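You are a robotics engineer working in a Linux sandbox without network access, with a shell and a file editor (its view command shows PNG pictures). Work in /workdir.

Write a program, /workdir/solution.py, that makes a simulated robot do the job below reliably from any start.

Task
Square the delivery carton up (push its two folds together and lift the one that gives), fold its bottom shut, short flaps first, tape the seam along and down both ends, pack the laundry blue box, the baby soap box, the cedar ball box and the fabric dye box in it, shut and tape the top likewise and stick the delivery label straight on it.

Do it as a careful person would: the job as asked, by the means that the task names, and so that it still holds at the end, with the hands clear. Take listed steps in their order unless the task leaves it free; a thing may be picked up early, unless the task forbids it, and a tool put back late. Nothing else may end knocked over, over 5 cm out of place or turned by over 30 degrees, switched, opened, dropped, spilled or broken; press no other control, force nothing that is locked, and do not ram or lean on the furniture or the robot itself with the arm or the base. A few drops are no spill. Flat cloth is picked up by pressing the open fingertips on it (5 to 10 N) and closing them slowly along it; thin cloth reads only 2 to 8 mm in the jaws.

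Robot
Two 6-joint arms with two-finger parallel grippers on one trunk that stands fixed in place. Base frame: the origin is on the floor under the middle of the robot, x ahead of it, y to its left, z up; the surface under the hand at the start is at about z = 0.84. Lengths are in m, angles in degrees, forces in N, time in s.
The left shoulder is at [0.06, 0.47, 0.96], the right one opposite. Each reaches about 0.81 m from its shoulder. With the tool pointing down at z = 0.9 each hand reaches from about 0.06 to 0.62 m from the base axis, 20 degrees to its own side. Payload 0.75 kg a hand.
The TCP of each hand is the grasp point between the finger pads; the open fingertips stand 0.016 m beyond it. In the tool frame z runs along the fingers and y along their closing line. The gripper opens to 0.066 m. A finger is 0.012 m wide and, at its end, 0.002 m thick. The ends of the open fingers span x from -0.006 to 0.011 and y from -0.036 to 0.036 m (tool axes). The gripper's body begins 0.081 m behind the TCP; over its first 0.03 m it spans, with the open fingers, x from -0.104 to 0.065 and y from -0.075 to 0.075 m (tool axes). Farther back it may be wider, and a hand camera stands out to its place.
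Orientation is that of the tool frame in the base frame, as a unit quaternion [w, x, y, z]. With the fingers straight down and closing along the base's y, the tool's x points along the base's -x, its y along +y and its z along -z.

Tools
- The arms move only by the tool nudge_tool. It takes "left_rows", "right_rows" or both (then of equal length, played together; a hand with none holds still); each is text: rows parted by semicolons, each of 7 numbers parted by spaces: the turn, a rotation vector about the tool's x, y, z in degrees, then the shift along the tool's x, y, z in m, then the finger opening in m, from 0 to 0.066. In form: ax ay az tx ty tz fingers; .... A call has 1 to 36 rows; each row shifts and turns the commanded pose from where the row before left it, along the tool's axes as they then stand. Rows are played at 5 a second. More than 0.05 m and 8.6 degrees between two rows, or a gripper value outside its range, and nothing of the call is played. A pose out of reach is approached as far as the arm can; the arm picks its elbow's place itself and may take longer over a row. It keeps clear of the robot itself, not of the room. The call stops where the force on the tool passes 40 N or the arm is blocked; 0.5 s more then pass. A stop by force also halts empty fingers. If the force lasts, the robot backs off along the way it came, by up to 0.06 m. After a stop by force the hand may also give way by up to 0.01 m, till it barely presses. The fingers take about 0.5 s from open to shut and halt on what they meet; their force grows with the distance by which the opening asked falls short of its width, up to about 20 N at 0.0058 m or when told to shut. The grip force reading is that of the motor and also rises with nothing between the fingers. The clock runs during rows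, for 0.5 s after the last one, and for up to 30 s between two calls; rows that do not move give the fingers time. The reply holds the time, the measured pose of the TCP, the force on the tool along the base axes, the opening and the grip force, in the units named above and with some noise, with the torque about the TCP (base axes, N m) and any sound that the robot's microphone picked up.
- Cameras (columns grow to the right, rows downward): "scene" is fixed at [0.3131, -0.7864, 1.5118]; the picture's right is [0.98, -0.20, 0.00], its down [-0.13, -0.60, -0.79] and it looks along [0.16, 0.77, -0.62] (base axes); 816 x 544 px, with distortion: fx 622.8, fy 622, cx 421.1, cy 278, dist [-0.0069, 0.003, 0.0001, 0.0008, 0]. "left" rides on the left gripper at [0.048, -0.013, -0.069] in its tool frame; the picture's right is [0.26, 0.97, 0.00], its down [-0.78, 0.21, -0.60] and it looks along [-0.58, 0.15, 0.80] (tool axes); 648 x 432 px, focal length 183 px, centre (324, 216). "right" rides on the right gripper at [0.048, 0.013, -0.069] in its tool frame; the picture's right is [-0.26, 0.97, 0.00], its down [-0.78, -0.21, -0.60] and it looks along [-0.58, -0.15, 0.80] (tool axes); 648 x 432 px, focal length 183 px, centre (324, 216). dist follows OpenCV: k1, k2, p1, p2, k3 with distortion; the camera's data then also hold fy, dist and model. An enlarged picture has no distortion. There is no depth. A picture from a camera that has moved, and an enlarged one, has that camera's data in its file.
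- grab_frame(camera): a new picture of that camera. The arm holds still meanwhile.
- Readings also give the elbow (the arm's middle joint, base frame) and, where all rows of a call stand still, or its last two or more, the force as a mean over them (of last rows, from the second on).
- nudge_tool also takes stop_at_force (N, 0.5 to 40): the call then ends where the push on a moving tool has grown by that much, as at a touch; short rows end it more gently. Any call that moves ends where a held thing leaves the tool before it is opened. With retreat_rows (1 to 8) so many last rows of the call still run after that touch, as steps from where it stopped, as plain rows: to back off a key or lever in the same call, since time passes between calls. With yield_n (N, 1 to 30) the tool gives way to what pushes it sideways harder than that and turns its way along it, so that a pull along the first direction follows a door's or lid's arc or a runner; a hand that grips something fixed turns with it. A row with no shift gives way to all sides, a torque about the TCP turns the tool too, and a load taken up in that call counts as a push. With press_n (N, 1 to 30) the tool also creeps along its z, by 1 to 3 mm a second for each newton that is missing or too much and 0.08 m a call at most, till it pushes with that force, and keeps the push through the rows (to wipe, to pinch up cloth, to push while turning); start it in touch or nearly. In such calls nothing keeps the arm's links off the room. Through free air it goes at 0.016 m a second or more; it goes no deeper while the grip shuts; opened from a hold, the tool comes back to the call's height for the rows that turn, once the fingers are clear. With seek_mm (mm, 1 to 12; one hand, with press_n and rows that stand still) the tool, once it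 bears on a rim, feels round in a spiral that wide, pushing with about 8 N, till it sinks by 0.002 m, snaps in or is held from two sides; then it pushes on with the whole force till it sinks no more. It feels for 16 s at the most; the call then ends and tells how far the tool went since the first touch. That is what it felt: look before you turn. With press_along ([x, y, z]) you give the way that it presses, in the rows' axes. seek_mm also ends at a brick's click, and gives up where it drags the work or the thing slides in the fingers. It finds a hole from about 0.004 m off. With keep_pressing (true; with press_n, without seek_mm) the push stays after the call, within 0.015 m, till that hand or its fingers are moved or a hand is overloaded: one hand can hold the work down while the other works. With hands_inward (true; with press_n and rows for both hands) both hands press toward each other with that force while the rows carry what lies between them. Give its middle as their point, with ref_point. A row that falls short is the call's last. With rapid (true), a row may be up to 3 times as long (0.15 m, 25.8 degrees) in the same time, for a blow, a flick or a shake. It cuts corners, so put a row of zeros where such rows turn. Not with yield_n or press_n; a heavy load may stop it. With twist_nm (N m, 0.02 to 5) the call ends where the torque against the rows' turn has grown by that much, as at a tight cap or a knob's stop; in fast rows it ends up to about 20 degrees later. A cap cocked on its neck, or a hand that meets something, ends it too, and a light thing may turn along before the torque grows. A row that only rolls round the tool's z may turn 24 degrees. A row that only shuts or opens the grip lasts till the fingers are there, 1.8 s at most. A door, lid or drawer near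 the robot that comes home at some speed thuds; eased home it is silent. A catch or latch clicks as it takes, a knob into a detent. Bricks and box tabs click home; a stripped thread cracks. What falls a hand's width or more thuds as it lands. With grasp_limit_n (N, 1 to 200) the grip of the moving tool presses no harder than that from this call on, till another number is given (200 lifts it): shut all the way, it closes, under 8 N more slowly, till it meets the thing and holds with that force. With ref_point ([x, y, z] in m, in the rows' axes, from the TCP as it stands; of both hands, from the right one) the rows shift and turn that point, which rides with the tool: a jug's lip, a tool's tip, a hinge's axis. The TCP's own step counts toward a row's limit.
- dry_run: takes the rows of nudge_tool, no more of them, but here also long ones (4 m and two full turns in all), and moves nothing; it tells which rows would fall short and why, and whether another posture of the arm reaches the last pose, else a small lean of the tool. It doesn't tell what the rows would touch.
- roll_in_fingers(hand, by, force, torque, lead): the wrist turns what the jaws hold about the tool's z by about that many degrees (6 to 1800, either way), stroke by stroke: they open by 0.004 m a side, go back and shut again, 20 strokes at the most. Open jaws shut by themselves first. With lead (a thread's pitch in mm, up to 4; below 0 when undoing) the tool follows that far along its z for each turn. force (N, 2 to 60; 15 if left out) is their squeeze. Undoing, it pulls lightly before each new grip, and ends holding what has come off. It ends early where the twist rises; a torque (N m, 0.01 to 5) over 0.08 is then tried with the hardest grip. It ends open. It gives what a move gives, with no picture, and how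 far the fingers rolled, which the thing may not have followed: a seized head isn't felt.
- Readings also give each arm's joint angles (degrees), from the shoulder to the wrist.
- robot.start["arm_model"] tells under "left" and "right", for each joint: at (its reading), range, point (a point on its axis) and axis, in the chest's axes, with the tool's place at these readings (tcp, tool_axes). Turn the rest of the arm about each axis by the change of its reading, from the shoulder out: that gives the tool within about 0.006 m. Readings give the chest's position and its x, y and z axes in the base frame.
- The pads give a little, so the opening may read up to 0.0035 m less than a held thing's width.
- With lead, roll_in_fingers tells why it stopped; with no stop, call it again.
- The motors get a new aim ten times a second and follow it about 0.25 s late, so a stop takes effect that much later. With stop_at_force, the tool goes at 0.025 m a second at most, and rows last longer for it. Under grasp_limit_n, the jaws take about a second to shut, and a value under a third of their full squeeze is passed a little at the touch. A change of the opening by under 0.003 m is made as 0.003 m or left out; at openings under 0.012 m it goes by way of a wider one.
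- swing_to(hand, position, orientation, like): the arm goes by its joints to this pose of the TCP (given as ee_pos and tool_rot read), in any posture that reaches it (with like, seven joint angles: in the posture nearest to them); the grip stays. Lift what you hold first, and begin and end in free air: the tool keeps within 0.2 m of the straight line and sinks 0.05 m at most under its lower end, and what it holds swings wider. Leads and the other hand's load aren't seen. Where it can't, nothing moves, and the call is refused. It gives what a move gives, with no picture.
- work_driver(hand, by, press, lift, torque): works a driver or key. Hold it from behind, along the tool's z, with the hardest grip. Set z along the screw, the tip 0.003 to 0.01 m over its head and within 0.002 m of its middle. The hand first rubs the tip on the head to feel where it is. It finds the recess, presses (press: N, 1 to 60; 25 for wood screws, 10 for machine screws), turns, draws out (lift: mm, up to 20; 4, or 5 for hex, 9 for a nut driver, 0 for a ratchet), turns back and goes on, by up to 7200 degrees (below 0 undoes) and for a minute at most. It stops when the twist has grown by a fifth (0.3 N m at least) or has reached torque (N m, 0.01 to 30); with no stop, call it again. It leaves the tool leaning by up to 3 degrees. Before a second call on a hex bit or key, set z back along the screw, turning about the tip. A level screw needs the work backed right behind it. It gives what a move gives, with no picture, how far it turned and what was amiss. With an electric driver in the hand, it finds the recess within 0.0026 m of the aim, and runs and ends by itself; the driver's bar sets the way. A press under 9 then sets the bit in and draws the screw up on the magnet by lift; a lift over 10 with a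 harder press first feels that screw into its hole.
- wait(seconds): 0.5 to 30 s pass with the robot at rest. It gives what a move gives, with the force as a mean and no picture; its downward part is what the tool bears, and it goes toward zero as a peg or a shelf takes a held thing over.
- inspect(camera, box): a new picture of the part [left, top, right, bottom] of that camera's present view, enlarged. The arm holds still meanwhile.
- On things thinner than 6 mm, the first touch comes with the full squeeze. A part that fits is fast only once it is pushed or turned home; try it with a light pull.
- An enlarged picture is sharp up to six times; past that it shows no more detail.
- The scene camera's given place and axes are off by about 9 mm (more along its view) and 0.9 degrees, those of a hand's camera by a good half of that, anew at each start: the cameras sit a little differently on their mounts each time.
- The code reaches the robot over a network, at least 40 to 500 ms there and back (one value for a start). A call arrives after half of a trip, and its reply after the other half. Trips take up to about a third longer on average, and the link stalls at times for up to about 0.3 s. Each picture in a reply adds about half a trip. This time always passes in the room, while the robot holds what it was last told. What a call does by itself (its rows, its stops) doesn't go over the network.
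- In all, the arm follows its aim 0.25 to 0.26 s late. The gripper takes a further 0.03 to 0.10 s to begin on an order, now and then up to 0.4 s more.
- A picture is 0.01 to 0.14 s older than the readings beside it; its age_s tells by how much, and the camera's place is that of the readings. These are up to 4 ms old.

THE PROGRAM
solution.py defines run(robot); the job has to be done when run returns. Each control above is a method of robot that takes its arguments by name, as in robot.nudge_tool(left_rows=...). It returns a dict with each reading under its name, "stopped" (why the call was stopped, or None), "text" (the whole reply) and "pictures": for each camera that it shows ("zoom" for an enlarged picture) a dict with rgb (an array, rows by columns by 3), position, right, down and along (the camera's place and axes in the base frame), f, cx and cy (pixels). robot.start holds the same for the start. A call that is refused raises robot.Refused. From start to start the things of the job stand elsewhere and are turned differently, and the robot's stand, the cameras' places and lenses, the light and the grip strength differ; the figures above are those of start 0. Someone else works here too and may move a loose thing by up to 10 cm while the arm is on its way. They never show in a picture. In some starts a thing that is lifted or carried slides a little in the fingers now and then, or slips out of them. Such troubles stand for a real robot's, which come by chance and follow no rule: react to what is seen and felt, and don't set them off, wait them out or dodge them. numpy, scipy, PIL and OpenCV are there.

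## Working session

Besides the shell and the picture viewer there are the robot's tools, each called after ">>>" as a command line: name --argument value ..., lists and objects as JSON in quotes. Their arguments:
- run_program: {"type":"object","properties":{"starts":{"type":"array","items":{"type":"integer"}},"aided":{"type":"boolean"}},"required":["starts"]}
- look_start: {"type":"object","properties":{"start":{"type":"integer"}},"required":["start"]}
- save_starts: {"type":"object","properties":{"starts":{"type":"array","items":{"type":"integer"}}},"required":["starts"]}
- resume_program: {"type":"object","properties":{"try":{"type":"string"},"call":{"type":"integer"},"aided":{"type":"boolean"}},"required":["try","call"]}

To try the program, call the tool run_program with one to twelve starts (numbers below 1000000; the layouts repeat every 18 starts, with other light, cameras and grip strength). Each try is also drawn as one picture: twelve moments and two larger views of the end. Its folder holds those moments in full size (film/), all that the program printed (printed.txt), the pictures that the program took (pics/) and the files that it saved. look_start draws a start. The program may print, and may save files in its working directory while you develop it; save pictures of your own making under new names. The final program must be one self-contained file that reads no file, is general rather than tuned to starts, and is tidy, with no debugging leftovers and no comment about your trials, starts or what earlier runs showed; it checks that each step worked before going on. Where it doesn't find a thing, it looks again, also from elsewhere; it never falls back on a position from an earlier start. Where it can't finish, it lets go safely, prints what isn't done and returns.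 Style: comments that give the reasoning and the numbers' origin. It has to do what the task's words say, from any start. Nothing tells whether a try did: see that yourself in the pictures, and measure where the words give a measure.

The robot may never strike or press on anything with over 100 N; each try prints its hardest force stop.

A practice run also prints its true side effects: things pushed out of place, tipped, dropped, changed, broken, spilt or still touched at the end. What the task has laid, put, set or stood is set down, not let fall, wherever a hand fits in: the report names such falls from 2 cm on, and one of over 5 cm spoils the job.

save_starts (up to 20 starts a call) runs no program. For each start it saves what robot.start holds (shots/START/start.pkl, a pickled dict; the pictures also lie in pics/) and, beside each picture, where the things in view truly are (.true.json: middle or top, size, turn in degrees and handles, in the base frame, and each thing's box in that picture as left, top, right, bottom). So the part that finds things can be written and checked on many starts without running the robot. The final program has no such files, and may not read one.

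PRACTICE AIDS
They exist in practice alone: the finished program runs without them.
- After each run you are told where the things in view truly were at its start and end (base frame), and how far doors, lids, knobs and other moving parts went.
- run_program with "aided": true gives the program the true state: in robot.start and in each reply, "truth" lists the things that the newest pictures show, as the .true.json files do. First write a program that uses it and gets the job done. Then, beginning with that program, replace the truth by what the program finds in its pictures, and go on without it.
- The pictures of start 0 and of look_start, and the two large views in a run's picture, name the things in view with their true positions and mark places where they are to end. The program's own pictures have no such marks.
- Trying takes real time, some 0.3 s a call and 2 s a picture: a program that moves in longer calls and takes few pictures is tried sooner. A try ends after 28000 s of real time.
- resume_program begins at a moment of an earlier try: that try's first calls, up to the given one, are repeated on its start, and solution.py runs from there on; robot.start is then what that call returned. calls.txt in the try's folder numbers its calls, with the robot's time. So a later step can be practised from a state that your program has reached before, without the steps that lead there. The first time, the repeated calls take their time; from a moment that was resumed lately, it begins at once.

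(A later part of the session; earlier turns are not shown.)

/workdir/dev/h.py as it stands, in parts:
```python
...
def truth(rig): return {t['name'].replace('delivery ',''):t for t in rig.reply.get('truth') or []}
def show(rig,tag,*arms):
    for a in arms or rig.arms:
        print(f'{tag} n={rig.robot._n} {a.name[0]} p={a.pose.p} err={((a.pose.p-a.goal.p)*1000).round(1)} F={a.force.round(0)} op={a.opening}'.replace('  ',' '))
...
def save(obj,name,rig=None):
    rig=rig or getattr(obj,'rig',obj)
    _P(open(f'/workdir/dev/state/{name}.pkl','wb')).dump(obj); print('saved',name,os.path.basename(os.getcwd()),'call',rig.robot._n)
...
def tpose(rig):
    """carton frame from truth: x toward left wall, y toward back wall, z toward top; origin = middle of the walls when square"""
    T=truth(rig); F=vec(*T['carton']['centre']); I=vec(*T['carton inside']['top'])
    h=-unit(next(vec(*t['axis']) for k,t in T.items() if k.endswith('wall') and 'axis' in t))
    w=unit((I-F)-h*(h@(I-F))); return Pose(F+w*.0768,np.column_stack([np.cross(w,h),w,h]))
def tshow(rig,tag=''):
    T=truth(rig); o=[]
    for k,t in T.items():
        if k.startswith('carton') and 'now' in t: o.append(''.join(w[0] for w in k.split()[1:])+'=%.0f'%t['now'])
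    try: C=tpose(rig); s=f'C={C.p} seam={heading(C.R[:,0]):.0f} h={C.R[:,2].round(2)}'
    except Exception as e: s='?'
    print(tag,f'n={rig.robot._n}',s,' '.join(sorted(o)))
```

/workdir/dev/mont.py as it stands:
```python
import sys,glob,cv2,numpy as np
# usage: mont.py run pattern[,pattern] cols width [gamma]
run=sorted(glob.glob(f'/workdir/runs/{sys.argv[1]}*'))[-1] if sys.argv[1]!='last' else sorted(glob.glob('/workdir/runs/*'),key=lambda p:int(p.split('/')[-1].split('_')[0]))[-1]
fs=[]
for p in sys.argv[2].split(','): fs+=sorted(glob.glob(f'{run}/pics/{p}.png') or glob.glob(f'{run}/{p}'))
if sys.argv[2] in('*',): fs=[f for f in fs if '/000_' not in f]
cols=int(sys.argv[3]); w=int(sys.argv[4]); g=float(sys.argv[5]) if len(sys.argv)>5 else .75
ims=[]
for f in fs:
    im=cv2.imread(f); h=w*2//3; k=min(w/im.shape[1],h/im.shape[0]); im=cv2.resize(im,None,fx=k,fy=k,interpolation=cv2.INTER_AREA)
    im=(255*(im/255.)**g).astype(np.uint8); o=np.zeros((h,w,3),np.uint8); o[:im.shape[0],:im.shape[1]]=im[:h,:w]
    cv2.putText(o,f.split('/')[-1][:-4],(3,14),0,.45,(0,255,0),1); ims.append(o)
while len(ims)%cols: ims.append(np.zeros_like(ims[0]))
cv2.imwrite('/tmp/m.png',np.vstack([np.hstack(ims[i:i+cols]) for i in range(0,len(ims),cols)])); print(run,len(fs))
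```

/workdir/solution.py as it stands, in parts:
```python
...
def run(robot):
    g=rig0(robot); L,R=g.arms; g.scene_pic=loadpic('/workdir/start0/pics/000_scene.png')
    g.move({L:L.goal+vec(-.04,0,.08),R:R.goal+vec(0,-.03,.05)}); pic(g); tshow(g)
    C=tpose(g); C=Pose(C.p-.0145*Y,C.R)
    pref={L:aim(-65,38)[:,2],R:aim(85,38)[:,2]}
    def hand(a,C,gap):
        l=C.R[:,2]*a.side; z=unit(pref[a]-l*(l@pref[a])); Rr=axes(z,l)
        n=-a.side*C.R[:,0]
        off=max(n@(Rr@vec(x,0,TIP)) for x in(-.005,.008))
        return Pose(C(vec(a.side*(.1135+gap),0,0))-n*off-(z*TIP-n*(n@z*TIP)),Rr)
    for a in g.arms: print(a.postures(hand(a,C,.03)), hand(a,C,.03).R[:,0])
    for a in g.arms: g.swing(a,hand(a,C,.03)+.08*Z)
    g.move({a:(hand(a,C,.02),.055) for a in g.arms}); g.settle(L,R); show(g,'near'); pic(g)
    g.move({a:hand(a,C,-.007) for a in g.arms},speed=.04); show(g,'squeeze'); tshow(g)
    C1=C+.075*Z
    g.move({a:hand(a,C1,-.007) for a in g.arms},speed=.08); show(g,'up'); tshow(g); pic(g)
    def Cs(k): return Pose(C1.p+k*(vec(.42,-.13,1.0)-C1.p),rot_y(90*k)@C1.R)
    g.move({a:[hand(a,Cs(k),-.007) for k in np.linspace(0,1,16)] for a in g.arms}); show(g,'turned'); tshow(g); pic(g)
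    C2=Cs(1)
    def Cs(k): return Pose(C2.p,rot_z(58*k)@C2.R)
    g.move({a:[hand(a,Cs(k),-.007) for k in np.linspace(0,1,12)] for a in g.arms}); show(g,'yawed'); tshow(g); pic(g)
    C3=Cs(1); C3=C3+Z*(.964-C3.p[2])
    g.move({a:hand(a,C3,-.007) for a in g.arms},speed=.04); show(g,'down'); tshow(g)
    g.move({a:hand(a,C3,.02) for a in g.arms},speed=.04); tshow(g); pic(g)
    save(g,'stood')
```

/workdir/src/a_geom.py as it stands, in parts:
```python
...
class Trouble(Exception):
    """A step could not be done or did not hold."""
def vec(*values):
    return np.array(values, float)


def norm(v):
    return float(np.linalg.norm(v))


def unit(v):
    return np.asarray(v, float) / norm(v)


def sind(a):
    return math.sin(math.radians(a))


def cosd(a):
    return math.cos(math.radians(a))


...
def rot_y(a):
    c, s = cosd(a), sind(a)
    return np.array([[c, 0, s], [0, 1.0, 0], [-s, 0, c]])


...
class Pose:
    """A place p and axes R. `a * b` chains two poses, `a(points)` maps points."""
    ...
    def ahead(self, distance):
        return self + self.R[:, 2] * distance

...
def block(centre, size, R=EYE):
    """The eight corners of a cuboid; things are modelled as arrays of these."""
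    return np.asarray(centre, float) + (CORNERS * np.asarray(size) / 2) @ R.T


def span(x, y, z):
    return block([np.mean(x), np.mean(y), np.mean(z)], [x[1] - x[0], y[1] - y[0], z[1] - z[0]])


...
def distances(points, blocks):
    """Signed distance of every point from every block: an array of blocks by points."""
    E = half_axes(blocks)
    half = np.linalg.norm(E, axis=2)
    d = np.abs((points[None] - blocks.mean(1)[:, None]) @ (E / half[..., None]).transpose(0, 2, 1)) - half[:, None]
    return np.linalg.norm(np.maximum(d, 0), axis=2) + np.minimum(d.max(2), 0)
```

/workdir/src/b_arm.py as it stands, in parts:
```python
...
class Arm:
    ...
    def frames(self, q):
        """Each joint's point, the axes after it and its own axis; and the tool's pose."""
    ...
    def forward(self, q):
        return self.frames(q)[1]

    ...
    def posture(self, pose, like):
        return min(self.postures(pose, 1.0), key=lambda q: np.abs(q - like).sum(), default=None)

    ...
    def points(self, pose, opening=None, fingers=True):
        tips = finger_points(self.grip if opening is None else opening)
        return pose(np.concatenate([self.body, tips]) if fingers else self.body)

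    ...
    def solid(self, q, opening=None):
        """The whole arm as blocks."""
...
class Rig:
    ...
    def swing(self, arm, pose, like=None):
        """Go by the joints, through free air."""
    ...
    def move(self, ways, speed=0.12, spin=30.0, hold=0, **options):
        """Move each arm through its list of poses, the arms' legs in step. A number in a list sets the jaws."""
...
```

>>> resume_program --try "015_start0" --call 29 --aided true

```text
start 0: the program crashed; ended at 70 s after 17 calls; force stops 0; side effects: pc carton right is still touched; picture: runs/027_start0/film.png
truly, at the start (base frame, m): laundry blue box middle [0.439, 0.193, 0.869], turned -89.0 degrees; delivery carton inside top [0.4, -0.115, 0.918], turned -90.0 degrees; baby soap box middle [0.442, 0.083, 0.868], turned -89.0 degrees; cedar ball box middle [0.354, 0.191, 0.87], turned -89.0 degrees; fabric dye box middle [0.357, 0.081, 0.867], turned -89.0 degrees; delivery label middle [0.566, 0.141, 0.926], turned -89.0 degrees; delivery carton left bottom flap middle [0.36, -0.08, 0.848], turned to 0.0 degrees (shut 90.0, open 0.0); goods board middle [0.486, 0.139, 0.845], turned -89.0 degrees; delivery carton front bottom flap middle [0.356, -0.115, 0.842], turned to 0.0 degrees (shut 90.0, open 0.0); delivery carton left wall middle [0.445, -0.08, 0.848], turned to 2.0 degrees (shut 90.0, open 0.0); delivery carton back bottom flap middle [0.356, -0.265, 0.851], turned to 0.0 degrees (shut 90.0, open 0.0); label feeder middle [0.592, 0.142, 0.888], turned -89.0 degrees; delivery carton right bottom flap middle [0.36, -0.3, 0.844], turned to -0.0 degrees (shut 90.0, open 0.0); delivery carton back wall middle [0.445, -0.265, 0.851], turned to 178.0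 degrees (shut 90.0, open 0.0); delivery carton left top flap middle [0.53, -0.08, 0.848], turned to 0.0 degrees (shut 90.0, open 0.0); delivery carton front top flap middle [0.534, -0.115, 0.842], turned to 0.0 degrees (shut 90.0, open 0.0)
truly, at the end (base frame, m): delivery carton middle [0.526, -0.111, 0.844], turned -70.0 degrees; laundry blue box middle [0.439, 0.193, 0.869], turned -89.0 degrees; delivery carton inside top [0.481, -0.127, 0.919], turned -70.0 degrees; cedar ball box middle [0.354, 0.191, 0.87], turned -89.0 degrees; fabric dye box middle [0.357, 0.081, 0.867], turned -89.0 degrees; delivery label middle [0.566, 0.142, 0.926], turned -89.0 degrees; delivery carton right wall middle [0.549, -0.183, 0.912], turned to 118.8 degrees (shut 90.0, open 0.0); delivery carton right bottom flap middle [0.469, -0.211, 0.908], turned to 1.1 degrees (shut 90.0, open 0.0); delivery carton back bottom flap middle [0.413, -0.075, 0.975], turned to 0.4 degrees (shut 90.0, open 0.0); delivery carton left bottom flap middle [0.393, -0.003, 0.908], turned to 1.3 degrees (shut 90.0, open 0.0); delivery carton right top flap middle [0.629, -0.154, 0.915], turned to -0.0 degrees (shut 90.0, open 0.0); delivery carton front bottom flap middle [0.443, -0.142, 0.842], turned to 2.2 degrees (shut 90.0, open 0.0); delivery carton back wall middle [0.496, -0.045, 0.979], turned to 61.2 degrees (shut 90.0, open 0.0); delivery carton left wall middle [0.473, 0.027, 0.91], turned to 118.8 degrees (shut 90.0, open 0.0); delivery carton front top flap middle [0.609, -0.081, 0.847], turned to -0.9 degrees (shut 90.0, open 0.0); delivery carton back top flap middle [0.58, -0.014, 0.983], turned to -1.1 degrees (shut 90.0, open 0.0)
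truly, parts that move: delivery carton left bottom flap turns from 90 (shut) to 0 (open) degrees: 0 at the start, -0.1 to 3.7 on the way, 1.3 at the end; delivery carton front bottom flap turns from 90 (shut) to 0 (open) degrees: 0 at the start, -0.1 to 2.2 on the way, 2.2 at the end; delivery carton left wall turns from 90 (shut) to 0 (open) degrees: 2 at the start, 2 to 135 on the way, 118.8 at the end; delivery carton back bottom flap turns from 90 (shut) to 0 (open) degrees: 0 at the start, 0 to 1 on the way, 0.4 at the end; delivery carton right bottom flap turns from 90 (shut) to 0 (open) degrees: -0 at the start, -0 to 4.9 on the way, 1.1 at the end; delivery carton back wall turns from 90 (shut) to 0 (open) degrees: 178 at the start, 45 to 178 on the way, 61.2 at the end; delivery carton left top flap turns from 90 (shut) to 0 (open) degrees: 0 at the start, 0 to 5.3 on the way, 1.2 at the end; delivery carton front top flap turns from 90 (shut) to 0 (open) degrees: 0 at the start, -0.9 to 0 on the way, -0.9 at the end
3,   19.041,  105.746, -121.919,  -67.691,   62.494])] [ 0.019 -0.618 -0.786]
near n=9 l p=[0.446 0.024 0.928] err=[ 0.2 -0.2 -0.6] F=[-11. 10. -0.] op=0.0554
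near n=9 r p=[ 0.455 -0.275 0.928] err=[ 1. -0.5 -1.4] F=[ 7. 0. -6.] op=0.0546
squeeze n=11 l p=[ 0.449 -0.001 0.928] err=[ 2.4 2.2 -0.7] F=[-12. 13.  1.] op=0.0558
squeeze n=11 r p=[ 0.454 -0.252 0.927] err=[ 0.7 -4.3 -2.6] F=[-13. -6.  2.] op=0.0545
 n=11 C=[ 0.532 -0.113  0.928] seam=82 h=[ 0.99 -0.14 -0.  ] bbf=1 bw=105 fbf=0 lbf=-0 ltf=1 lw=75 rbf=-0 rtf=-0 rw=75
up n=12 l p=[ 0.449 -0.002 1.004] err=[2.4 1.3 0.2] F=[ 0. 2. -8.] op=0.0555
up n=12 r p=[ 0.454 -0.25  1.002] err=[-0.1 -2.4 -1.8] F=[-1. -2. -8.] op=0.0546
 n=12 C=[ 0.541 -0.09   0.928] seam=87 h=[ 1.   -0.06 -0.02] bbf=0 btf=-1 bw=106 fbf=0 lbf=2 ltf=1 lw=74 rbf=-0 rtf=-0 rw=74
turned n=14 l p=[ 0.415 -0.003 1.004] err=[2.5 2.4 0. ] F=[ 9. -7. -7.] op=0.0555
turned n=14 r p=[ 0.42 -0.256 0.995] err=[ 1.2 -3. -0.9] F=[10. -4. -7.] op=0.0546
 n=14 C=[ 0.5   -0.083  0.92 ] seam=91 h=[1.   0.02 0.02] bbf=0 bw=109 fbf=1 lbf=4 ltf=1 lw=71 rbf=5 rtf=-0 rw=71
yawed n=16 l p=[ 0.318 -0.057 1.005] err=[-1.8 1.  1. ] F=[-2. 12. 1.] op=0.0554
yawed n=16 r p=[ 0.515 -0.207 0.998] err=[ 0.3 -1.  1.5] F=[-14. -4.  4.] op=0.0545
 n=16 C=[ 0.524 -0.113  0.921] seam=110 h=[0.94 0.34 0.03] bbf=0 btf=-1 bw=69 fbf=1 ftf=-1 lbf=1 lw=111 rbf=2 rtf=-0 rw=111
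down n=18 l p=[ 0.317 -0.059 0.966] err=[-3.5 -1. -1.3] F=[ 2. -2. 4.] op=0.0554
down n=18 r p=[ 0.516 -0.206 0.963] err=[ 0.9 -0.1 2.1] F=[ 2. -0. 4.] op=0.0542
 n=18 C=[ 0.523 -0.112  0.921] seam=110 h=[0.94 0.34 0.04] bbf=0 btf=-1 bw=61 fbf=2 ftf=-1 lbf=1 lw=119 rbf=1 rtf=-0 rw=119
Traceback (most recent call last):
  File "solution.py", line 26, in run
    g.move({a:hand(a,C3,.02) for a in g.arms},speed=.04); tshow(g); pic(g)
    ~~~~~~^^^^^^^^^^^^^^^^^^^^^^^^^^^^^^^^^^^^^^^^^^^^^^
  File "/workdir/src/b_arm.py", line 226, in move
    steps = [{arm: self.rows(arm, [paths[arm][min(k, len(paths[arm]) - 1)]]) for arm in ways}
                   ~~~~~~~~~^^^^^^^^^^^^^^^^^^^^^^^^^^^^^^^^^^^^^^^^^^^^^^^^
  File "/workdir/src/b_arm.py", line 191, in rows
    raise Trouble(f'the {arm.name} hand cannot reach {pose.p.round(3)}')
a_geom.Trouble: the left hand cannot reach [ 0.315 -0.055  0.968]
```

```bash
cd /workdir; python3 dev/mont.py last '*' 3 500 0.8
```

```text
/workdir/runs/027_start0 6
```

View /tmp/m.png

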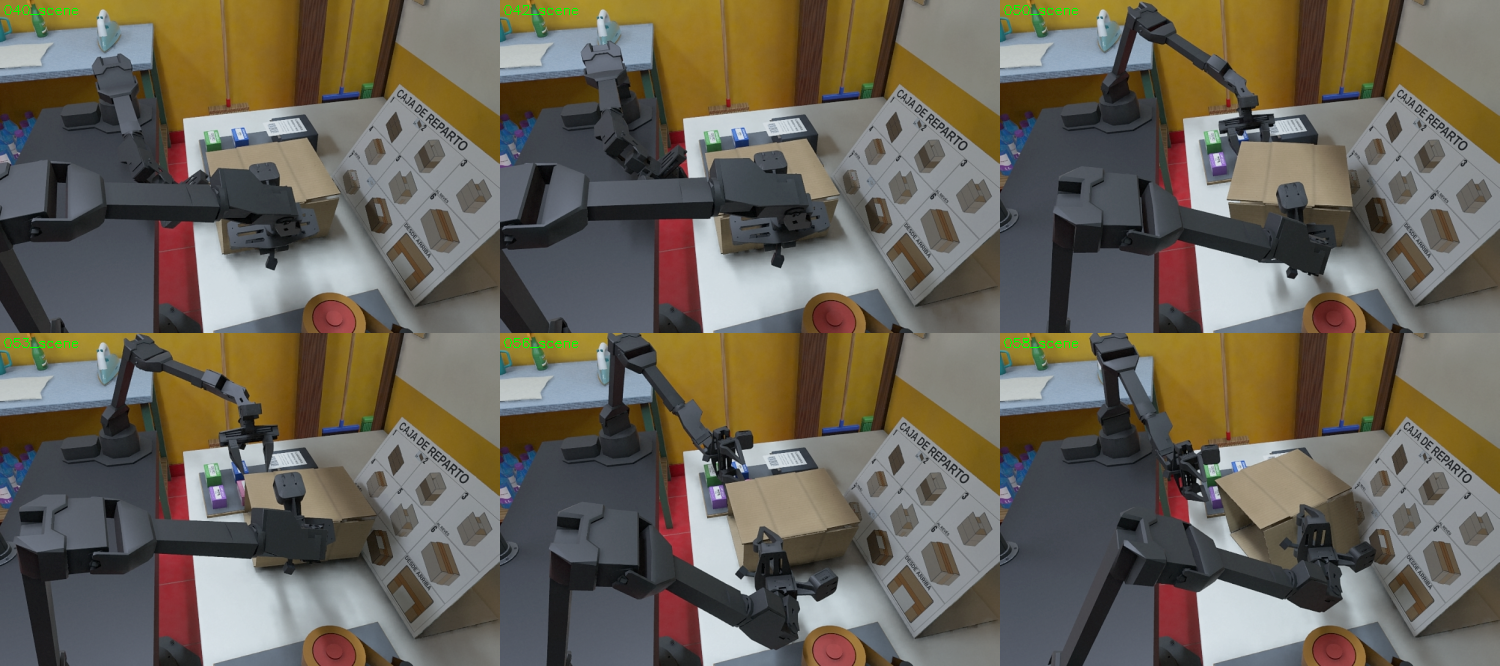

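```bash
cd /workdir; cat dev/vis.py; cat dev/cal2.py | head -80; cat runs/018_start0/solution.py runs/016_start0/solution.py runs/017_start0/solution.py | cut -c1-220
```

```text
from lib import *
from scipy.optimize import least_squares
from scipy.ndimage import map_coordinates, gaussian_filter1d
TH=.0035
CORN=np.array([[i,j,k] for i in(-1,1) for j in(-1,1) for k in(-1,1)],float)
EDG=[(a,b) for a in range(8) for b in range(a+1,8) if np.abs(CORN[a]-CORN[b]).sum()==2]
def box(c,R,size): return np.asarray(c)+(CORN*np.asarray(size)/2)@R.T
def carton(shear,flaps=np.zeros((2,4))):
    """tube frame: x along tube (bottom flaps at -x), y along front wall, z up from front wall's outer face; origin mid of the front wall's outer face.
    walls order: front,right,back,left. flaps[0]=bottom,[1]=top"""
    a=math.radians(shear); s=A(0,-.15*math.cos(a),.15*math.sin(a))
    P=[A(0,.11,TH),A(0,-.11,TH),A(0,-.11,TH)+s,A(0,.11,TH)+s]; out=[]
    for i in range(4):
        p,q=P[i],P[(i+1)%4]; t=unit(q-p); n=np.cross(X,t); L=np.linalg.norm(q-p); m=(p+q)/2+n*TH/2
        h=.0505 if i%2==0 else .0467
        out.append(box(m,np.column_stack([X,t,n]),(2*h,L,TH)))
        for e,sg in enumerate((-1,1)):
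            f=math.radians(flaps[e][i]); d=sg*X*math.cos(f)-n*math.sin(f)
            out.append(box(m+sg*X*h+d*.038,np.column_stack([d,t,np.cross(d,t)]),(.076,L-.007,TH)))
    return np.array(out)
class Cam:
    def __init__(s,pic,p=None,R=None):
        s.p=np.asarray(pic['position'],float) if p is None else p
        s.R=Rot.from_matrix(np.column_stack([pic['right'],pic['down'],pic['along']])).as_matrix() if R is None else R
        s.pic=pic; s.rgb=pic['rgb']; s.H,s.W=s.rgb.shape[:2]; s.dist=pic.get('dist')
    def moved(s,d): return Cam(s.pic,s.p+d[:3],ex(d[3:])@s.R)
    def proj(s,P):
        Q=(np.asarray(P)-s.p)@s.R; z=np.maximum(Q[...,2],1e-3); x,y=Q[...,0]/z,Q[...,1]/z
        if s.dist is not None:
            k1,k2,p1,p2,k3=s.dist; r=np.minimum(x*x+y*y,2); g=1+r*(k1+r*(k2+r*k3)); x,y=x*g+2*p1*x*y+p2*(r+2*x*x),y*g+p1*(r+2*y*y)+2*p2*x*y
        return np.stack([s.pic['cx']-.5+s.pic['f']*x,s.pic['cy']-.5+s.pic.get('fy',s.pic['f'])*y],-1)
    def depth(s,P): return (np.asarray(P)-s.p)@s.R[:,2]
def hits(o,P,boxes,tmax=np.inf):
    """does ray o->P (to tmax times its length) pass through any box"""
    c=boxes.mean(1); E=np.stack([boxes[:,4]-boxes[:,0],boxes[:,2]-boxes[:,0],boxes[:,1]-boxes[:,0]],1)/2; E=E/(E*E).sum(2,keepdims=True)
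    a=np.einsum('bij,bj->bi',E,o-c)[:,None]; d=np.einsum('bij,nj->bni',E,P-o); d=np.where(np.abs(d)<1e-9,1e-9,d)
    t0,t1=(-1-a)/d,(1-a)/d; lo=np.minimum(t0,t1).max(2); hi=np.maximum(t0,t1).min(2)
    return ((lo<hi)&(hi>0)&(lo<tmax)).any(0)
def outline(cam,boxes,step=.008):
    """silhouette samples: index (box,a,b,t) and outward image normal"""
    idx=[]
    for i,B in enumerate(boxes):
        for a,b in EDG:
            n=int(np.linalg.norm(B[a]-B[b])/step)
            idx+=[(i,a,b,(k+.5)/n) for k in range(n)]
    idx=np.array(idx); P=at(boxes,idx); I=idx[:,:3].astype(int); T=boxes[I[:,0],I[:,2]]-boxes[I[:,0],I[:,1]]
    N=np.cross(T,P-cam.p); N/=np.linalg.norm(N,axis=1)[:,None]
    h1,h2=hits(cam.p,P+N*.0003,boxes),hits(cam.p,P-N*.0003,boxes); N[h1]*=-1
    uv=cam.proj(P); ok=(h1!=h2)&(cam.depth(P)>.02)&(uv>3).all(1)&(uv<[cam.W-4,cam.H-4]).all(1)
    ok[ok]&=~hits(cam.p,(P+N*.006)[ok],boxes)
    t=cam.proj(P+T*.001)-uv; n=np.column_stack([t[:,1],-t[:,0]]); n/=np.linalg.norm(n,axis=1)[:,None]+1e-12
    n*=np.sign(((cam.proj(P+N*.001)-uv)*n).sum(1))[:,None]
    return idx[ok],n[ok]
def at(boxes,idx):
    I=idx[:,:3].astype(int); t=idx[:,3:]; return boxes[I[:,0],I[:,1]]*(1-t)+boxes[I[:,0],I[:,2]]*t
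def warm(rgb):
    f=cv2.GaussianBlur(rgb.astype(np.float32),(0,0),.7); return (f[...,0]-f[...,2])/(f.sum(2)+15),f.mean(2)
def search(cam,uv,n,rng):
    if '_w' not in cam.pic: cam.pic['_w']=warm(cam.rgb)
    w,lum=cam.pic['_w']; s=np.arange(-rng-4,rng+4.1,.5); t=n[:,::-1]*[1,-1]
    def prof(im): return np.mean([map_coordinates(im,np.moveaxis((uv+t*k)[:,None]+n[:,None]*s[None,:,None],-1,0)[::-1],order=1,mode='nearest') for k in(-1.5,0,1.5)],0)
    W,L=prof(w),prof(lum); G=-gaussian_filter1d(W,1.5,axis=1,order=1)[:,8:-8]
    ins,outs=W[:,2:-14],W[:,14:-2]; Lo=L[:,14:-2]; Li=L[:,2:-14]
    G=G*(ins>.07)*(ins<.3)*(outs<.6*ins)*(Lo>40)*(Li>40)
    k=np.clip(G.argmax(1),1,G.shape[1]-2); r=np.arange(len(k)); a,b,c=G[r,k-1],G[r,k],G[r,k+1]
    d=s[8:-8][k]+.25*(a-c)/np.minimum(a-2*b+c,-1e-9)*((a>0)&(c>0)); return uv+n*np.clip(d,-rng,rng)[:,None],b>.008
def fitcam(cam,boxes,rngs=(24,12,5,3)):
    c0=cam; x=np.zeros(6)
    for rng in rngs:
        idx,n=outline(cam,boxes); P=at(boxes,idx); q,ok=search(cam,cam.proj(P),n,rng); P,q,n=P[ok],q[ok],n[ok]
        if len(P)<20: return None
        f=lambda x: np.r_[((c0.moved(x).proj(P)-q)*n).sum(1),x[:3]/.05,x[3:]/.2]
        x=least_squares(f,x,loss='cauchy',f_scale=rng/6,x_scale=.01).x; cam=c0.moved(x)
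    r=f(x)[:-6]; return cam,P,q,n,r
def draw(cam,boxes,im=None,col=(0,255,0)):
    im=cam.rgb[:,:,::-1].copy() if im is None else im
    for B in boxes:
        if cam.depth(B).min()<.01: continue
        uv=(cam.proj(B)*8).astype(int)
        for a,b in EDG: cv2.line(im,tuple(map(int,uv[a])),tuple(map(int,uv[b])),col,1,cv2.LINE_AA,3)
    return im
def chain(h,q):
    R=np.eye(3); o=SH[h].copy(); fr=[]
    for j,(ax,off) in enumerate(((Z,0*X),(Y,0*X),(Y,A(.0595,0,.3)),(Z,A(0,0,.2)),(Y,A(0,0,.1)),(Z,A(0,0,.07)))):
        o=o+R@off; R=R@ex(ax*math.radians(q[j])); fr.append((o,R,R@ax))
    return fr,o+R[:,2]*.13,R
MASS=[(1,.80,A(.02,0,.227)),(2,.39,A(0,0,.105)),(3,.27,A(0,0,.05)),(4,.13,A(0,0,.047)),(5,.60,A(-.015,0,.045))]
def gravity(h,q,load=0,at=None):
    fr,p,R=chain(h,q); t=np.zeros(6)
    for l,m,c in MASS+([(5,load,A(0,0,.13)+(0 if at is None else at))] if load else []):
        P=fr[l][0]+fr[l][1]@c
        for j in range(l+1): t[j]+=np.cross(P-fr[j][0],-9.81*m*Z)@fr[j][2]
    return t
def fingermask(pic):
    g=cv2.GaussianBlur(pic['rgb'].astype(np.float32),(0,0),1.5); return g
import sys,glob; sys.path.insert(0,'/workdir/dev')
from vis import *
OUT=[]
for f in sorted(glob.glob('/workdir/runs/009*/log.pkl')):
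    D=pickle.load(open(f,'rb')); B=carton(2)+A(D['c'][0],D['c'][1]+.075,.84)
    for h in HANDS:
        L=[e for e in D['log'] if e['h']==h]; E=[]
        for i,e in enumerate(L):
            if e['pic'] is not None: e['dq']=e['q']-L[i-1]['q']; E.append(e)
        # finger mask: pixels that stay dark in every picture
        mx=np.percentile([cv2.GaussianBlur(e['pic']['rgb'],(0,0),1.5).astype(float).mean(2) for e in E],90,axis=0)
        sd=np.std([warm(e['pic']['rgb'])[0] for e in E],axis=0); mask=cv2.dilate(cv2.morphologyEx((sd<.035).astype(np.uint8),cv2.MORPH_OPEN,np.ones((3,3))),np.ones((11,11)))
        cv2.imwrite(f'/tmp/mask_{h}.png',mask*255)
        for e in E:
            c=Cam(e['pic']); e['c']=c; p,R=fk(h,e['q'])[:2]; e['mp']=e['R'].T@(c.p-e['p']); e['mR']=e['R'].T@c.R; e['tau']=gravity(h,e['q'])
            e['dp']=c.p-(p+R@e['mp']); e['dR']=c.R@(R@e['mR']).T
        def camof(e,x):
            dq=x[:6]+np.r_[0,x[12:17]]*e['tau']+np.r_[0,x[17:22]]*np.tanh(e['tau']/A(1,.2,.2,.05,.05,.01))+x[22:28]*np.sign(e['dq'])
            _,p,R=chain(h,e['q']+dq); return Cam(e['pic'],p+R@(e['mp']+x[6:9]/1000)+e['dp'],e['dR']@R@ex(np.radians(x[9:12]))@e['mR'])
        sig=np.r_[[2]*6,[4]*3,[.6]*3,.3,.4,2,2,5,[.5]*5,[.3]*6]
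        x=np.zeros(28)
        for rng in (22,12,6,3):
            for e in E:
                cam=camof(e,x); idx,n=outline(cam,B,.012); P=at(B,idx); uv=cam.proj(P); q,ok=search(cam,uv,n,rng)
                qi=np.clip(q.astype(int),0,[647,431]); ok&=mask[qi[:,1],qi[:,0]]==0; e['obs']=(P[ok],q[ok],n[ok])
            def res(x): return [((camof(e,x).proj(e['obs'][0])-e['obs'][1])*e['obs'][2]).sum(1) for e in E]
            x=least_squares(lambda x:np.r_[np.concatenate(res(x))/3,x/sig*rng/6],x,loss='cauchy',f_scale=rng/10,max_nfev=12).x
        r=np.concatenate(res(x))
        print(f.split('/')[-2],h,'med|r| %.2f rms %.2f n %d'%(np.median(np.abs(r)),r.std(),len(r)))
        print('  off',x[:6].round(2),'mount',x[6:12].round(1),'\n  k',x[12:17].round(2),'bl',x[17:22].round(2),'dir',x[22:].round(2))
        d=np.array([np.r_[(chain(h,e['q']+x[:6]+np.r_[0,x[12:17]]*e['tau']+np.r_[0,x[17:22]]*np.sign(e['tau']))[1]-fk(h,e['q'])[0])*1000] for e in E]); print('  tcp err',d.mean(0).round(1),d.std(0).round(1))
        OUT.append((f,h,x,[{k:v for k,v in e.items() if k not in('pic','c')} for e in E]))
pickle.dump(OUT,open('/workdir/dev/obs.pkl','wb'))
import sys; sys.path.insert(0,'/workdir/dev')
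from h import *
def run(robot):
    g=load(robot,'gun_deep'); L,R=g.arms
    g.move({R:Pose((.33,-.42,1.14),aim(20,90))},speed=.15); tgun(g,'up')
    # tool +x points to the handle's tail; nose down means +x up: roll 180
    for roll in (45,90,135,180):
        g.move({R:Pose((.40,-.30,1.18),aim(45,np.interp(roll,[0,90,180],[90,40,0]),roll))},speed=.15); tgun(g,str(roll)); print(R.q)
    pic(g); save(g,'gun_hang')
    for lam in (30,55,90,55,0,-55,0):
        g.move({R:Pose((.40,-.30,1.18),aim(45,0,180-lam))}); g.take(robot.wait(seconds=3)); tgun(g,str(lam))
        if lam==55: pic(g)
import sys; sys.path.insert(0,'/workdir/dev')
from h import *
def run(robot):
    g=rig0(robot); L,R=g.arms
    G=Pose((.463,-.471,.88),rot_z(4))
    p=G((-.052,-.0165,-.004)); RR=aim(4,90)
    g.swing(R,Pose(p+.08*Z,RR)); g.settle(R); pic(g,'right'); print(truth(g)['red tape gun'])
    g.move({R:Pose(p,RR)},speed=.06); g.settle(R); show(g,'at',R); save(g,'gun_open')
    g.move({R:0.0},hold=4); show(g,'shut',R); print(g.reply['text'][:900]); pic(g,'right'); tthing(g,'red tape gun')
    g.move({R:Pose(p+.03*Z,RR)},speed=.04); show(g,'up',R); tthing(g,'red tape gun')
    g.move({R:Pose(p+.12*Z,RR)},speed=.06); show(g,'up',R); tthing(g,'red tape gun'); pic(g); pic(g,'right')
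    g.take(robot.wait(seconds=5)); tthing(g,'red tape gun')
import sys; sys.path.insert(0,'/workdir/dev')
from h import *
def run(robot):
    g=load(robot,'gun_open'); L,R=g.arms
    RR=aim(4,90); p=R.goal.p
    g.move({R:0.0},hold=2)
    p=p+vec(-.14,0,0)
    g.move({R:Pose(p,RR)},speed=.06); tgun(g,'slid')
    g.move({R:0.05},hold=1)
    p=p+rot_z(4)@vec(-.02,0,0)
    g.move({R:[Pose(p,RR),Pose(p-.038*Z,RR)]},speed=.05); g.settle(R); show(g,'deep',R); tgun(g); pic(g,'right')
    g.move({R:0.0},hold=3); tgun(g,'shut'); pic(g,'right'); pic(g)
    R.load=(.35,vec(-.09,0,-.04))
    g.move({R:Pose(p+.12*Z,RR)},speed=.06); show(g,'up',R); tgun(g); pic(g); pic(g,'right')
    g.take(robot.wait(seconds=10)); tgun(g); save(g,'gun_deep')
```

```bash
cd /workdir; cat > src/c_things.py <<'E'
from b_arm import *
# ---------------------------------------------------------------- the things

TABLE = 0.84
CARD = 0.0035
LONG, WIDE, FLAP = 0.22, 0.15, 0.076  # the carton inside, and the length of its flaps
HINGE = (0.0505, 0.0467)  # the long and the short flaps' creases, from the middle of the walls
END, SIDE, LID = LONG / 2 + CARD, WIDE / 2 + CARD, HINGE[0] + CARD / 2  # half the shut carton's outside
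BOTTOM, TOP = 0, 1


class Carton:
    """Four walls and eight flaps. Its axes: x along the seam, z from bottom to top, from the middle of the walls.

    Walls count round from the one that starts on the table. `shear` is 2 degrees flat and 90 square;
    a flap is at 0 in line with its wall and at 90 shut."""

    def __init__(self, pose, shear=2.0, flaps=None):
        self.pose, self.shear = pose, shear
        self.flaps = np.zeros((2, 4)) if flaps is None else np.array(flaps, float)

    def walls(self):
        """Per wall: the middle of its card, its direction, its outward normal and its length."""
        side = vec(-cosd(self.shear), sind(self.shear), 0) * WIDE
        corners = [LONG / 2 * X - side / 2, -LONG / 2 * X - side / 2, -LONG / 2 * X + side / 2, LONG / 2 * X + side / 2]
        for a, b in zip(corners, corners[1:] + corners[:1]):
            along = unit(b - a)
            out = vec(-along[1], along[0], 0)
            yield (a + b) / 2 + out * CARD / 2, along, out, norm(b - a)

    def blocks(self):
        """Per wall three blocks: the wall, its bottom flap and its top flap."""
        parts = []
        for i, (middle, along, out, length) in enumerate(self.walls()):
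            parts.append(block(middle, (length, CARD, 2 * HINGE[i % 2]), np.column_stack([along, out, Z])))
            for end, up in ((BOTTOM, -Z), (TOP, Z)):
                c, s = cosd(self.flaps[end, i]), sind(self.flaps[end, i])
                parts.append(block(middle + up * HINGE[i % 2] + (up * c - out * s) * FLAP / 2,
                                   (length - 2 * CARD, CARD, FLAP),
                                   np.column_stack([along, out * c + up * s, up * c - out * s])))
        return self.pose(np.array(parts))
E
cat > src/d_ways.py <<'E'
from c_things import *
# ---------------------------------------------------------------- ways through the room


def gap_to(arm, q, blocks, held=()):
    """How near the arm, and the points it holds (tool axes), come to any of the blocks."""
    joints, tool = arm.frames(q)
    elbow, wrist = joints[2][0], joints[4][0]
    near = blocks[distances(np.array([tool.p, wrist, (elbow + wrist) / 2]), blocks).min(1) < (0.35 if len(held) else 0.2)]
    if not len(near):
        return 0.06
    hand = arm.points(tool) if not len(held) else np.concatenate([arm.points(tool), tool(held)])
    # The forearm and the wrist count as a chain of balls.
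    chain = np.concatenate([np.linspace(elbow, wrist, 9), np.linspace(wrist, tool.ahead(-0.13).p, 3)])
    radius = np.r_[[0.05], [0.035] * 5, [0.05] * 4, 0.04, 0.035]
    return min(distances(hand, near).min(), (distances(chain, near) - radius).min(), 0.06)


def find_way(arm, start, end, blocks, held=(), clear=0.025):
    """Joint postures from start to end, such that the straight joint moves between them are free."""
    ends = [(q, arm.forward(q), min(clear, gap_to(arm, q, blocks, held) - 0.003)) for q in (start, end)]
    reach = vec(0.6, 0.6, 0.45, 0.2, 0.22, 0.11) * math.pi / 180  # how far a degree of each joint moves the hand

    def free(a, b):
        count = 2 + int(np.abs(a - b) @ reach / 0.02)
        for k in sorted(range(1, count), key=lambda k: -(k & -k)):
            q = a + (b - a) * k / count
            need = min([clear] + [gap + 0.15 * (np.abs(q - at) @ reach) for at, _, gap in ends])
            if gap_to(arm, q, blocks, held) < need:
                return False
        # swing_to refuses a way that strays 0.2 m from the straight line or sinks 0.05 m under its ends.
        p, r = arm.forward(a).p, arm.forward(b).p
        between = [(k, arm.forward(a + (b - a) * k).p) for k in (0.25, 0.5, 0.75)]
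        return all(norm(m - p - (r - p) * k) < 0.17 and m[2] > min(p[2], r[2]) - 0.035 for k, m in between)

    if free(start, end):
        return [end]
    # Postures drawn back and up from each end, then ever more scattered ones, are tried as stations.
    random = np.random.default_rng(0)
    trees = [[(start, [])], [(end, [])]]
    for attempt in range(400):
        side = attempt % 2
        root, path = trees[side][random.integers(len(trees[side])) if attempt > 12 else 0]
        pose = arm.forward(root)
        if attempt < 12:
            back, up = ((0.06, 0.06), (0, 0.1), (0.1, 0), (0.1, 0.15), (0, 0.22), (0.2, 0.2))[attempt // 2]
            q = arm.posture(pose.ahead(-back) + up * Z, root)
        else:
            q = arm.posture(pose + random.normal(0, 0.07, 3) + 0.05 * Z, root)
            if q is not None and attempt % 4 > 1:
                q = q + (trees[1 - side][0][0] - q) * vec(1, 0, 0, 1, 1, 1) * random.random(6)
        if q is None or len(path) > 2 or gap_to(arm, q, blocks, held) < clear or not free(root, q):
            continue
        trees[side].append((q, path + [q]))
        for other, rest in sorted(trees[1 - side], key=lambda node: len(node[1]))[:8]:
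            if free(q, other):
                first, second = (path + [q], rest) if side == 0 else (rest, path + [q])
                return first + second[::-1] + [end]
    return None


def travel(rig, arm, pose, blocks, like=None, held=()):
    """Bring the hand to a pose in free air, round the blocks and the other arm."""
    other = rig.arms[arm is rig.left]
    blocks = np.concatenate([blocks, other.solid(other.q)])
    postures = arm.postures(pose, 2.0)
    if like is not None:
        postures = sorted(postures, key=lambda q: np.abs(q - like).sum())[:1]
    for end in sorted(postures, key=lambda q: np.abs(q - arm.q).sum()):
        way = find_way(arm, arm.q, end, blocks, held)
        if way:
            for q in way:
                rig.swing(arm, arm.forward(q), q)
            return
    raise Trouble(f'the {arm.name} hand has no free way to {pose.p.round(3)}')
E
cat >> dev/h.py <<'E'
def tmodel(rig,old=None):
    T=truth(rig); F=vec(*T['carton']['centre']); C=tpose(rig)
    g=lambda k,d: T.get('carton '+k,{}).get('now',d)
    s=g('left wall',g('right wall',180-g('back wall',180-(old.shear if old else 90))))
    fl=[[g(f'{w} {e} flap',old.flaps[j][i] if old else 0) for i,w in enumerate(('front','right','back','left'))] for j,e in enumerate(('bottom','top'))]
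    return Carton(Pose(F+C.R@vec(-.075*cosd(s),.00175+.075*sind(s),0),C.R),s,fl)
ROOM0=np.array([span((.29,1.1),(-.9,.9),(.7,.84)),span((-.3,.2),(-.7,.7),(.7,.833)),span((.316,.656),(.029,.249),(.84,.851)),span((.33,.467),(.043,.23),(.84,.889)),
   span((.51,.652),(.082,.202),(.84,.926)),block((.75,-.2,.96),(.02,.5,.34),rot_y(35)),span((.31,.65),(-.575,-.415),(.84,.851))])
GUN0=np.array([span((.31,.62),(-.54,-.40),(.85,.91))])
def room(c=None,gun=True): return np.concatenate([ROOM0]+([GUN0] if gun else [])+([c.blocks()] if c else []))
E
python3 - <<'E'
s=open('/workdir/solution.py').read()
s=s.replace("    C=tpose(g); C=Pose(C.p-.0145*Y,C.R)\n","    c=tmodel(g); C=c.pose\n")
s=s.replace("for a in g.arms: g.swing(a,hand(a,C,.03)+.08*Z)","t=time.time()\n    for a in g.arms: travel(g,a,hand(a,C,.04)+.03*Z,room(c))\n    print(time.time()-t,L.q,R.q); tshow(g)")
s=s.replace("    for a in g.arms: print(a.postures(hand(a,C,.03)), hand(a,C,.03).R[:,0])\n","")
s=s.replace("show(g,'yawed');","show(g,'yawed'); print(L.q,R.q);")
s=s.replace("    g.move({a:hand(a,C3,.02)","    save(g,'held'); g.move({a:hand(a,C3,.01)")
open('/workdir/solution.py','w').write(s)
E
```

```text
(no output)
```

>>> resume_program --try "015_start0" --call 29 --aided true

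```text
start 0: the program crashed; ended at 71 s after 18 calls; force stops 0; side effects: pc carton right is still touched; pc carton back is still touched; pc carton left is still touched; pc carton right bottom is still touched; pc carton right top is still touched; picture: runs/028_start0/film.png
truly, at the start (base frame, m): laundry blue box middle [0.439, 0.193, 0.869], turned -89.0 degrees; delivery carton inside top [0.4, -0.115, 0.918], turned -90.0 degrees; baby soap box middle [0.442, 0.083, 0.868], turned -89.0 degrees; cedar ball box middle [0.354, 0.191, 0.87], turned -89.0 degrees; fabric dye box middle [0.357, 0.081, 0.867], turned -89.0 degrees; delivery label middle [0.566, 0.141, 0.926], turned -89.0 degrees; delivery carton left bottom flap middle [0.36, -0.08, 0.848], turned to 0.0 degrees (shut 90.0, open 0.0); goods board middle [0.486, 0.139, 0.845], turned -89.0 degrees; delivery carton front bottom flap middle [0.356, -0.115, 0.842], turned to 0.0 degrees (shut 90.0, open 0.0); delivery carton left wall middle [0.445, -0.08, 0.848], turned to 2.0 degrees (shut 90.0, open 0.0); delivery carton back bottom flap middle [0.356, -0.265, 0.851], turned to 0.0 degrees (shut 90.0, open 0.0); label feeder middle [0.592, 0.142, 0.888], turned -89.0 degrees; delivery carton right bottom flap middle [0.36, -0.3, 0.844], turned to -0.0 degrees (shut 90.0, open 0.0); delivery carton back wall middle [0.445, -0.265, 0.851], turned to 178.0 degrees (shut 90.0, open 0.0); delivery carton left top flap middle [0.53, -0.08, 0.848], turned to 0.0 degrees (shut 90.0, open 0.0); delivery carton front top flap middle [0.534, -0.115, 0.842], turned to 0.0 degrees (shut 90.0, open 0.0)
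truly, at the end (base frame, m): delivery carton middle [0.383, -0.139, 0.843], turned -43.0 degrees; laundry blue box middle [0.439, 0.193, 0.869], turned -89.0 degrees; baby soap box middle [0.442, 0.084, 0.868], turned -88.0 degrees; cedar ball box middle [0.354, 0.191, 0.87], turned -89.0 degrees; fabric dye box middle [0.357, 0.081, 0.867], turned -89.0 degrees; delivery label middle [0.566, 0.142, 0.926], turned -89.0 degrees; delivery carton left wall middle [0.314, -0.077, 0.918], turned to 75.6 degrees (shut 90.0, open 0.0); delivery carton right wall middle [0.478, -0.228, 0.917], turned to 75.6 degrees (shut 90.0, open 0.0); delivery carton right top flap middle [0.536, -0.165, 0.919], turned to -0.0 degrees (shut 90.0, open 0.0); delivery carton left top flap middle [0.372, -0.015, 0.919], turned to 1.0 degrees (shut 90.0, open 0.0); delivery carton left bottom flap middle [0.256, -0.139, 0.916], turned to 0.2 degrees (shut 90.0, open 0.0); delivery carton back wall middle [0.409, -0.166, 0.992], turned to 104.4 degrees (shut 90.0, open 0.0); delivery carton back top flap middle [0.469, -0.101, 0.994], turned to -1.2 degrees (shut 90.0, open 0.0); delivery carton right bottom flap middle [0.421, -0.29, 0.915], turned to 0.3 degrees (shut 90.0, open 0.0); delivery carton back bottom flap middle [0.348, -0.231, 0.99], turned to 0.0 degrees (shut 90.0, open 0.0); delivery carton front top flap middle [0.444, -0.073, 0.845], turned to 0.2 degrees (shut 90.0, open 0.0)
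truly, parts that move: delivery carton left bottom flap turns from 90 (shut) to 0 (open) degrees: 0 at the start, 0 to 0.2 on the way, 0.2 at the end; delivery carton front bottom flap turns from 90 (shut) to 0 (open) degrees: 0 at the start, -0.1 to 1.3 on the way, 1.3 at the end; delivery carton left wall turns from 90 (shut) to 0 (open) degrees: 2 at the start, 2 to 79.1 on the way, 75.6 at the end; delivery carton back bottom flap turns from 90 (shut) to 0 (open) degrees: 0 at the start, 0 to 0 on the way, 0 at the end; delivery carton right bottom flap turns from 90 (shut) to 0 (open) degrees: -0 at the start, -0 to 0.3 on the way, 0.3 at the end; delivery carton back wall turns from 90 (shut) to 0 (open) degrees: 178 at the start, 100.9 to 178 on the way, 104.4 at the end; delivery carton left top flap turns from 90 (shut) to 0 (open) degrees: 0 at the start, 0 to 1.3 on the way, 1 at the end; delivery carton front top flap turns from 90 (shut) to 0 (open) degrees: 0 at the start, 0 to 0.2 on the way, 0.2 at the end
0.023 0.927] err=[-0.1 -0.1 -0.4] F=[-1. 1. -7.] op=0.0554
near n=10 r p=[ 0.455 -0.275 0.927] err=[ 0.1 0.7 -0.7] F=[3. 0. 4.] op=0.0546
squeeze n=12 l p=[ 0.449 -0.002 0.927] err=[ 2.2 2.2 -0.2] F=[-11. 12.  3.] op=0.0554
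squeeze n=12 r p=[ 0.454 -0.251 0.926] err=[-0.4 -2.9 -1.4] F=[-12. -6.  0.] op=0.0546
 n=12 C=[ 0.45  -0.105  0.926] seam=92 h=[ 1.    0.03 -0.  ] bbf=0 btf=-1 bw=108 fbf=0 ftf=0 lbf=-0 ltf=1 lw=72 rbf=-0 rtf=-0 rw=72
up n=13 l p=[ 0.446 -0.003 1.001] err=[-0.9 1. -1.1] F=[-0. 1. -7.] op=0.0555
up n=13 r p=[ 0.455 -0.25  1.  ] err=[ 0.6 -1.9 -2.9] F=[-1. -2. -8.] op=0.0546
 n=13 C=[ 0.45  -0.084  0.927] seam=92 h=[ 1.    0.04 -0.  ] bbf=0 btf=-1 bw=108 fbf=0 ftf=0 lbf=-0 ltf=1 lw=72 rbf=-0 rtf=-0 rw=72
turned n=15 l p=[ 0.42 -0.001 1.003] err=[ 6.8 4.4 -0.3] F=[10. -4. -6.] op=0.0554
turned n=15 r p=[ 0.42 -0.257 0.996] err=[ 1. -4.2 -0.1] F=[13. -6. -6.] op=0.0546
 n=15 C=[ 0.414 -0.084  0.923] seam=91 h=[ 1.    0.01 -0.  ] bbf=0 btf=-1 bw=111 fbf=1 ftf=0 lbf=0 ltf=1 lw=69 rbf=-0 rtf=-0 rw=69
yawed n=17 l p=[ 0.32 -0.059 1.007] err=[-0.5 -0.4 3.3] F=[-5. 14. 3.] op=0.055
yawed n=17 r p=[ 0.518 -0.212 0.997] err=[ 3. -6.7 0.5] F=[-10. -7.  2.] op=0.0546
[ -63.29   22.43  110.5  -177.76   42.     87.24] [  7.87  30.97  98.87 100.71  78.69 -39.95]
 n=17 ? bbf=0 btf=-1 bw=108 fbf=1 ftf=-0 lbf=0 ltf=1 lw=72 rbf=-0 rtf=-0 rw=72
down n=19 l p=[ 0.314 -0.062 0.978] err=[-5.8 -4. 10.1] F=[-2. 3. 10.] op=0.0538
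down n=19 r p=[ 0.522 -0.216 0.97 ] err=[ 7.5 -10.  9.2] F=[ 3. -6. 8.] op=0.0551
 n=19 ? bbf=0 btf=-1 bw=104 fbf=1 ftf=0 lbf=0 ltf=1 lw=76 rbf=0 rtf=-0 rw=76
saved held 028_start0 call 19
Traceback (most recent call last):
  File "solution.py", line 27, in run
    save(g,'held'); g.move({a:hand(a,C3,.01) for a in g.arms},speed=.04); tshow(g); pic(g)
                    ~~~~~~^^^^^^^^^^^^^^^^^^^^^^^^^^^^^^^^^^^^^^^^^^^^^^
  File "/workdir/src/b_arm.py", line 226, in move
    steps = [{arm: self.rows(arm, [paths[arm][min(k, len(paths[arm]) - 1)]]) for arm in ways}
                   ~~~~~~~~~^^^^^^^^^^^^^^^^^^^^^^^^^^^^^^^^^^^^^^^^^^^^^^^^
  File "/workdir/src/b_arm.py", line 191, in rows
    raise Trouble(f'the {arm.name} hand cannot reach {pose.p.round(3)}')
a_geom.Trouble: the left hand cannot reach [ 0.315 -0.055  0.968]
```

```bash
cd /workdir; python3 dev/mont.py last '*' 3 500 0.8
```

```text
/workdir/runs/028_start0 6
```

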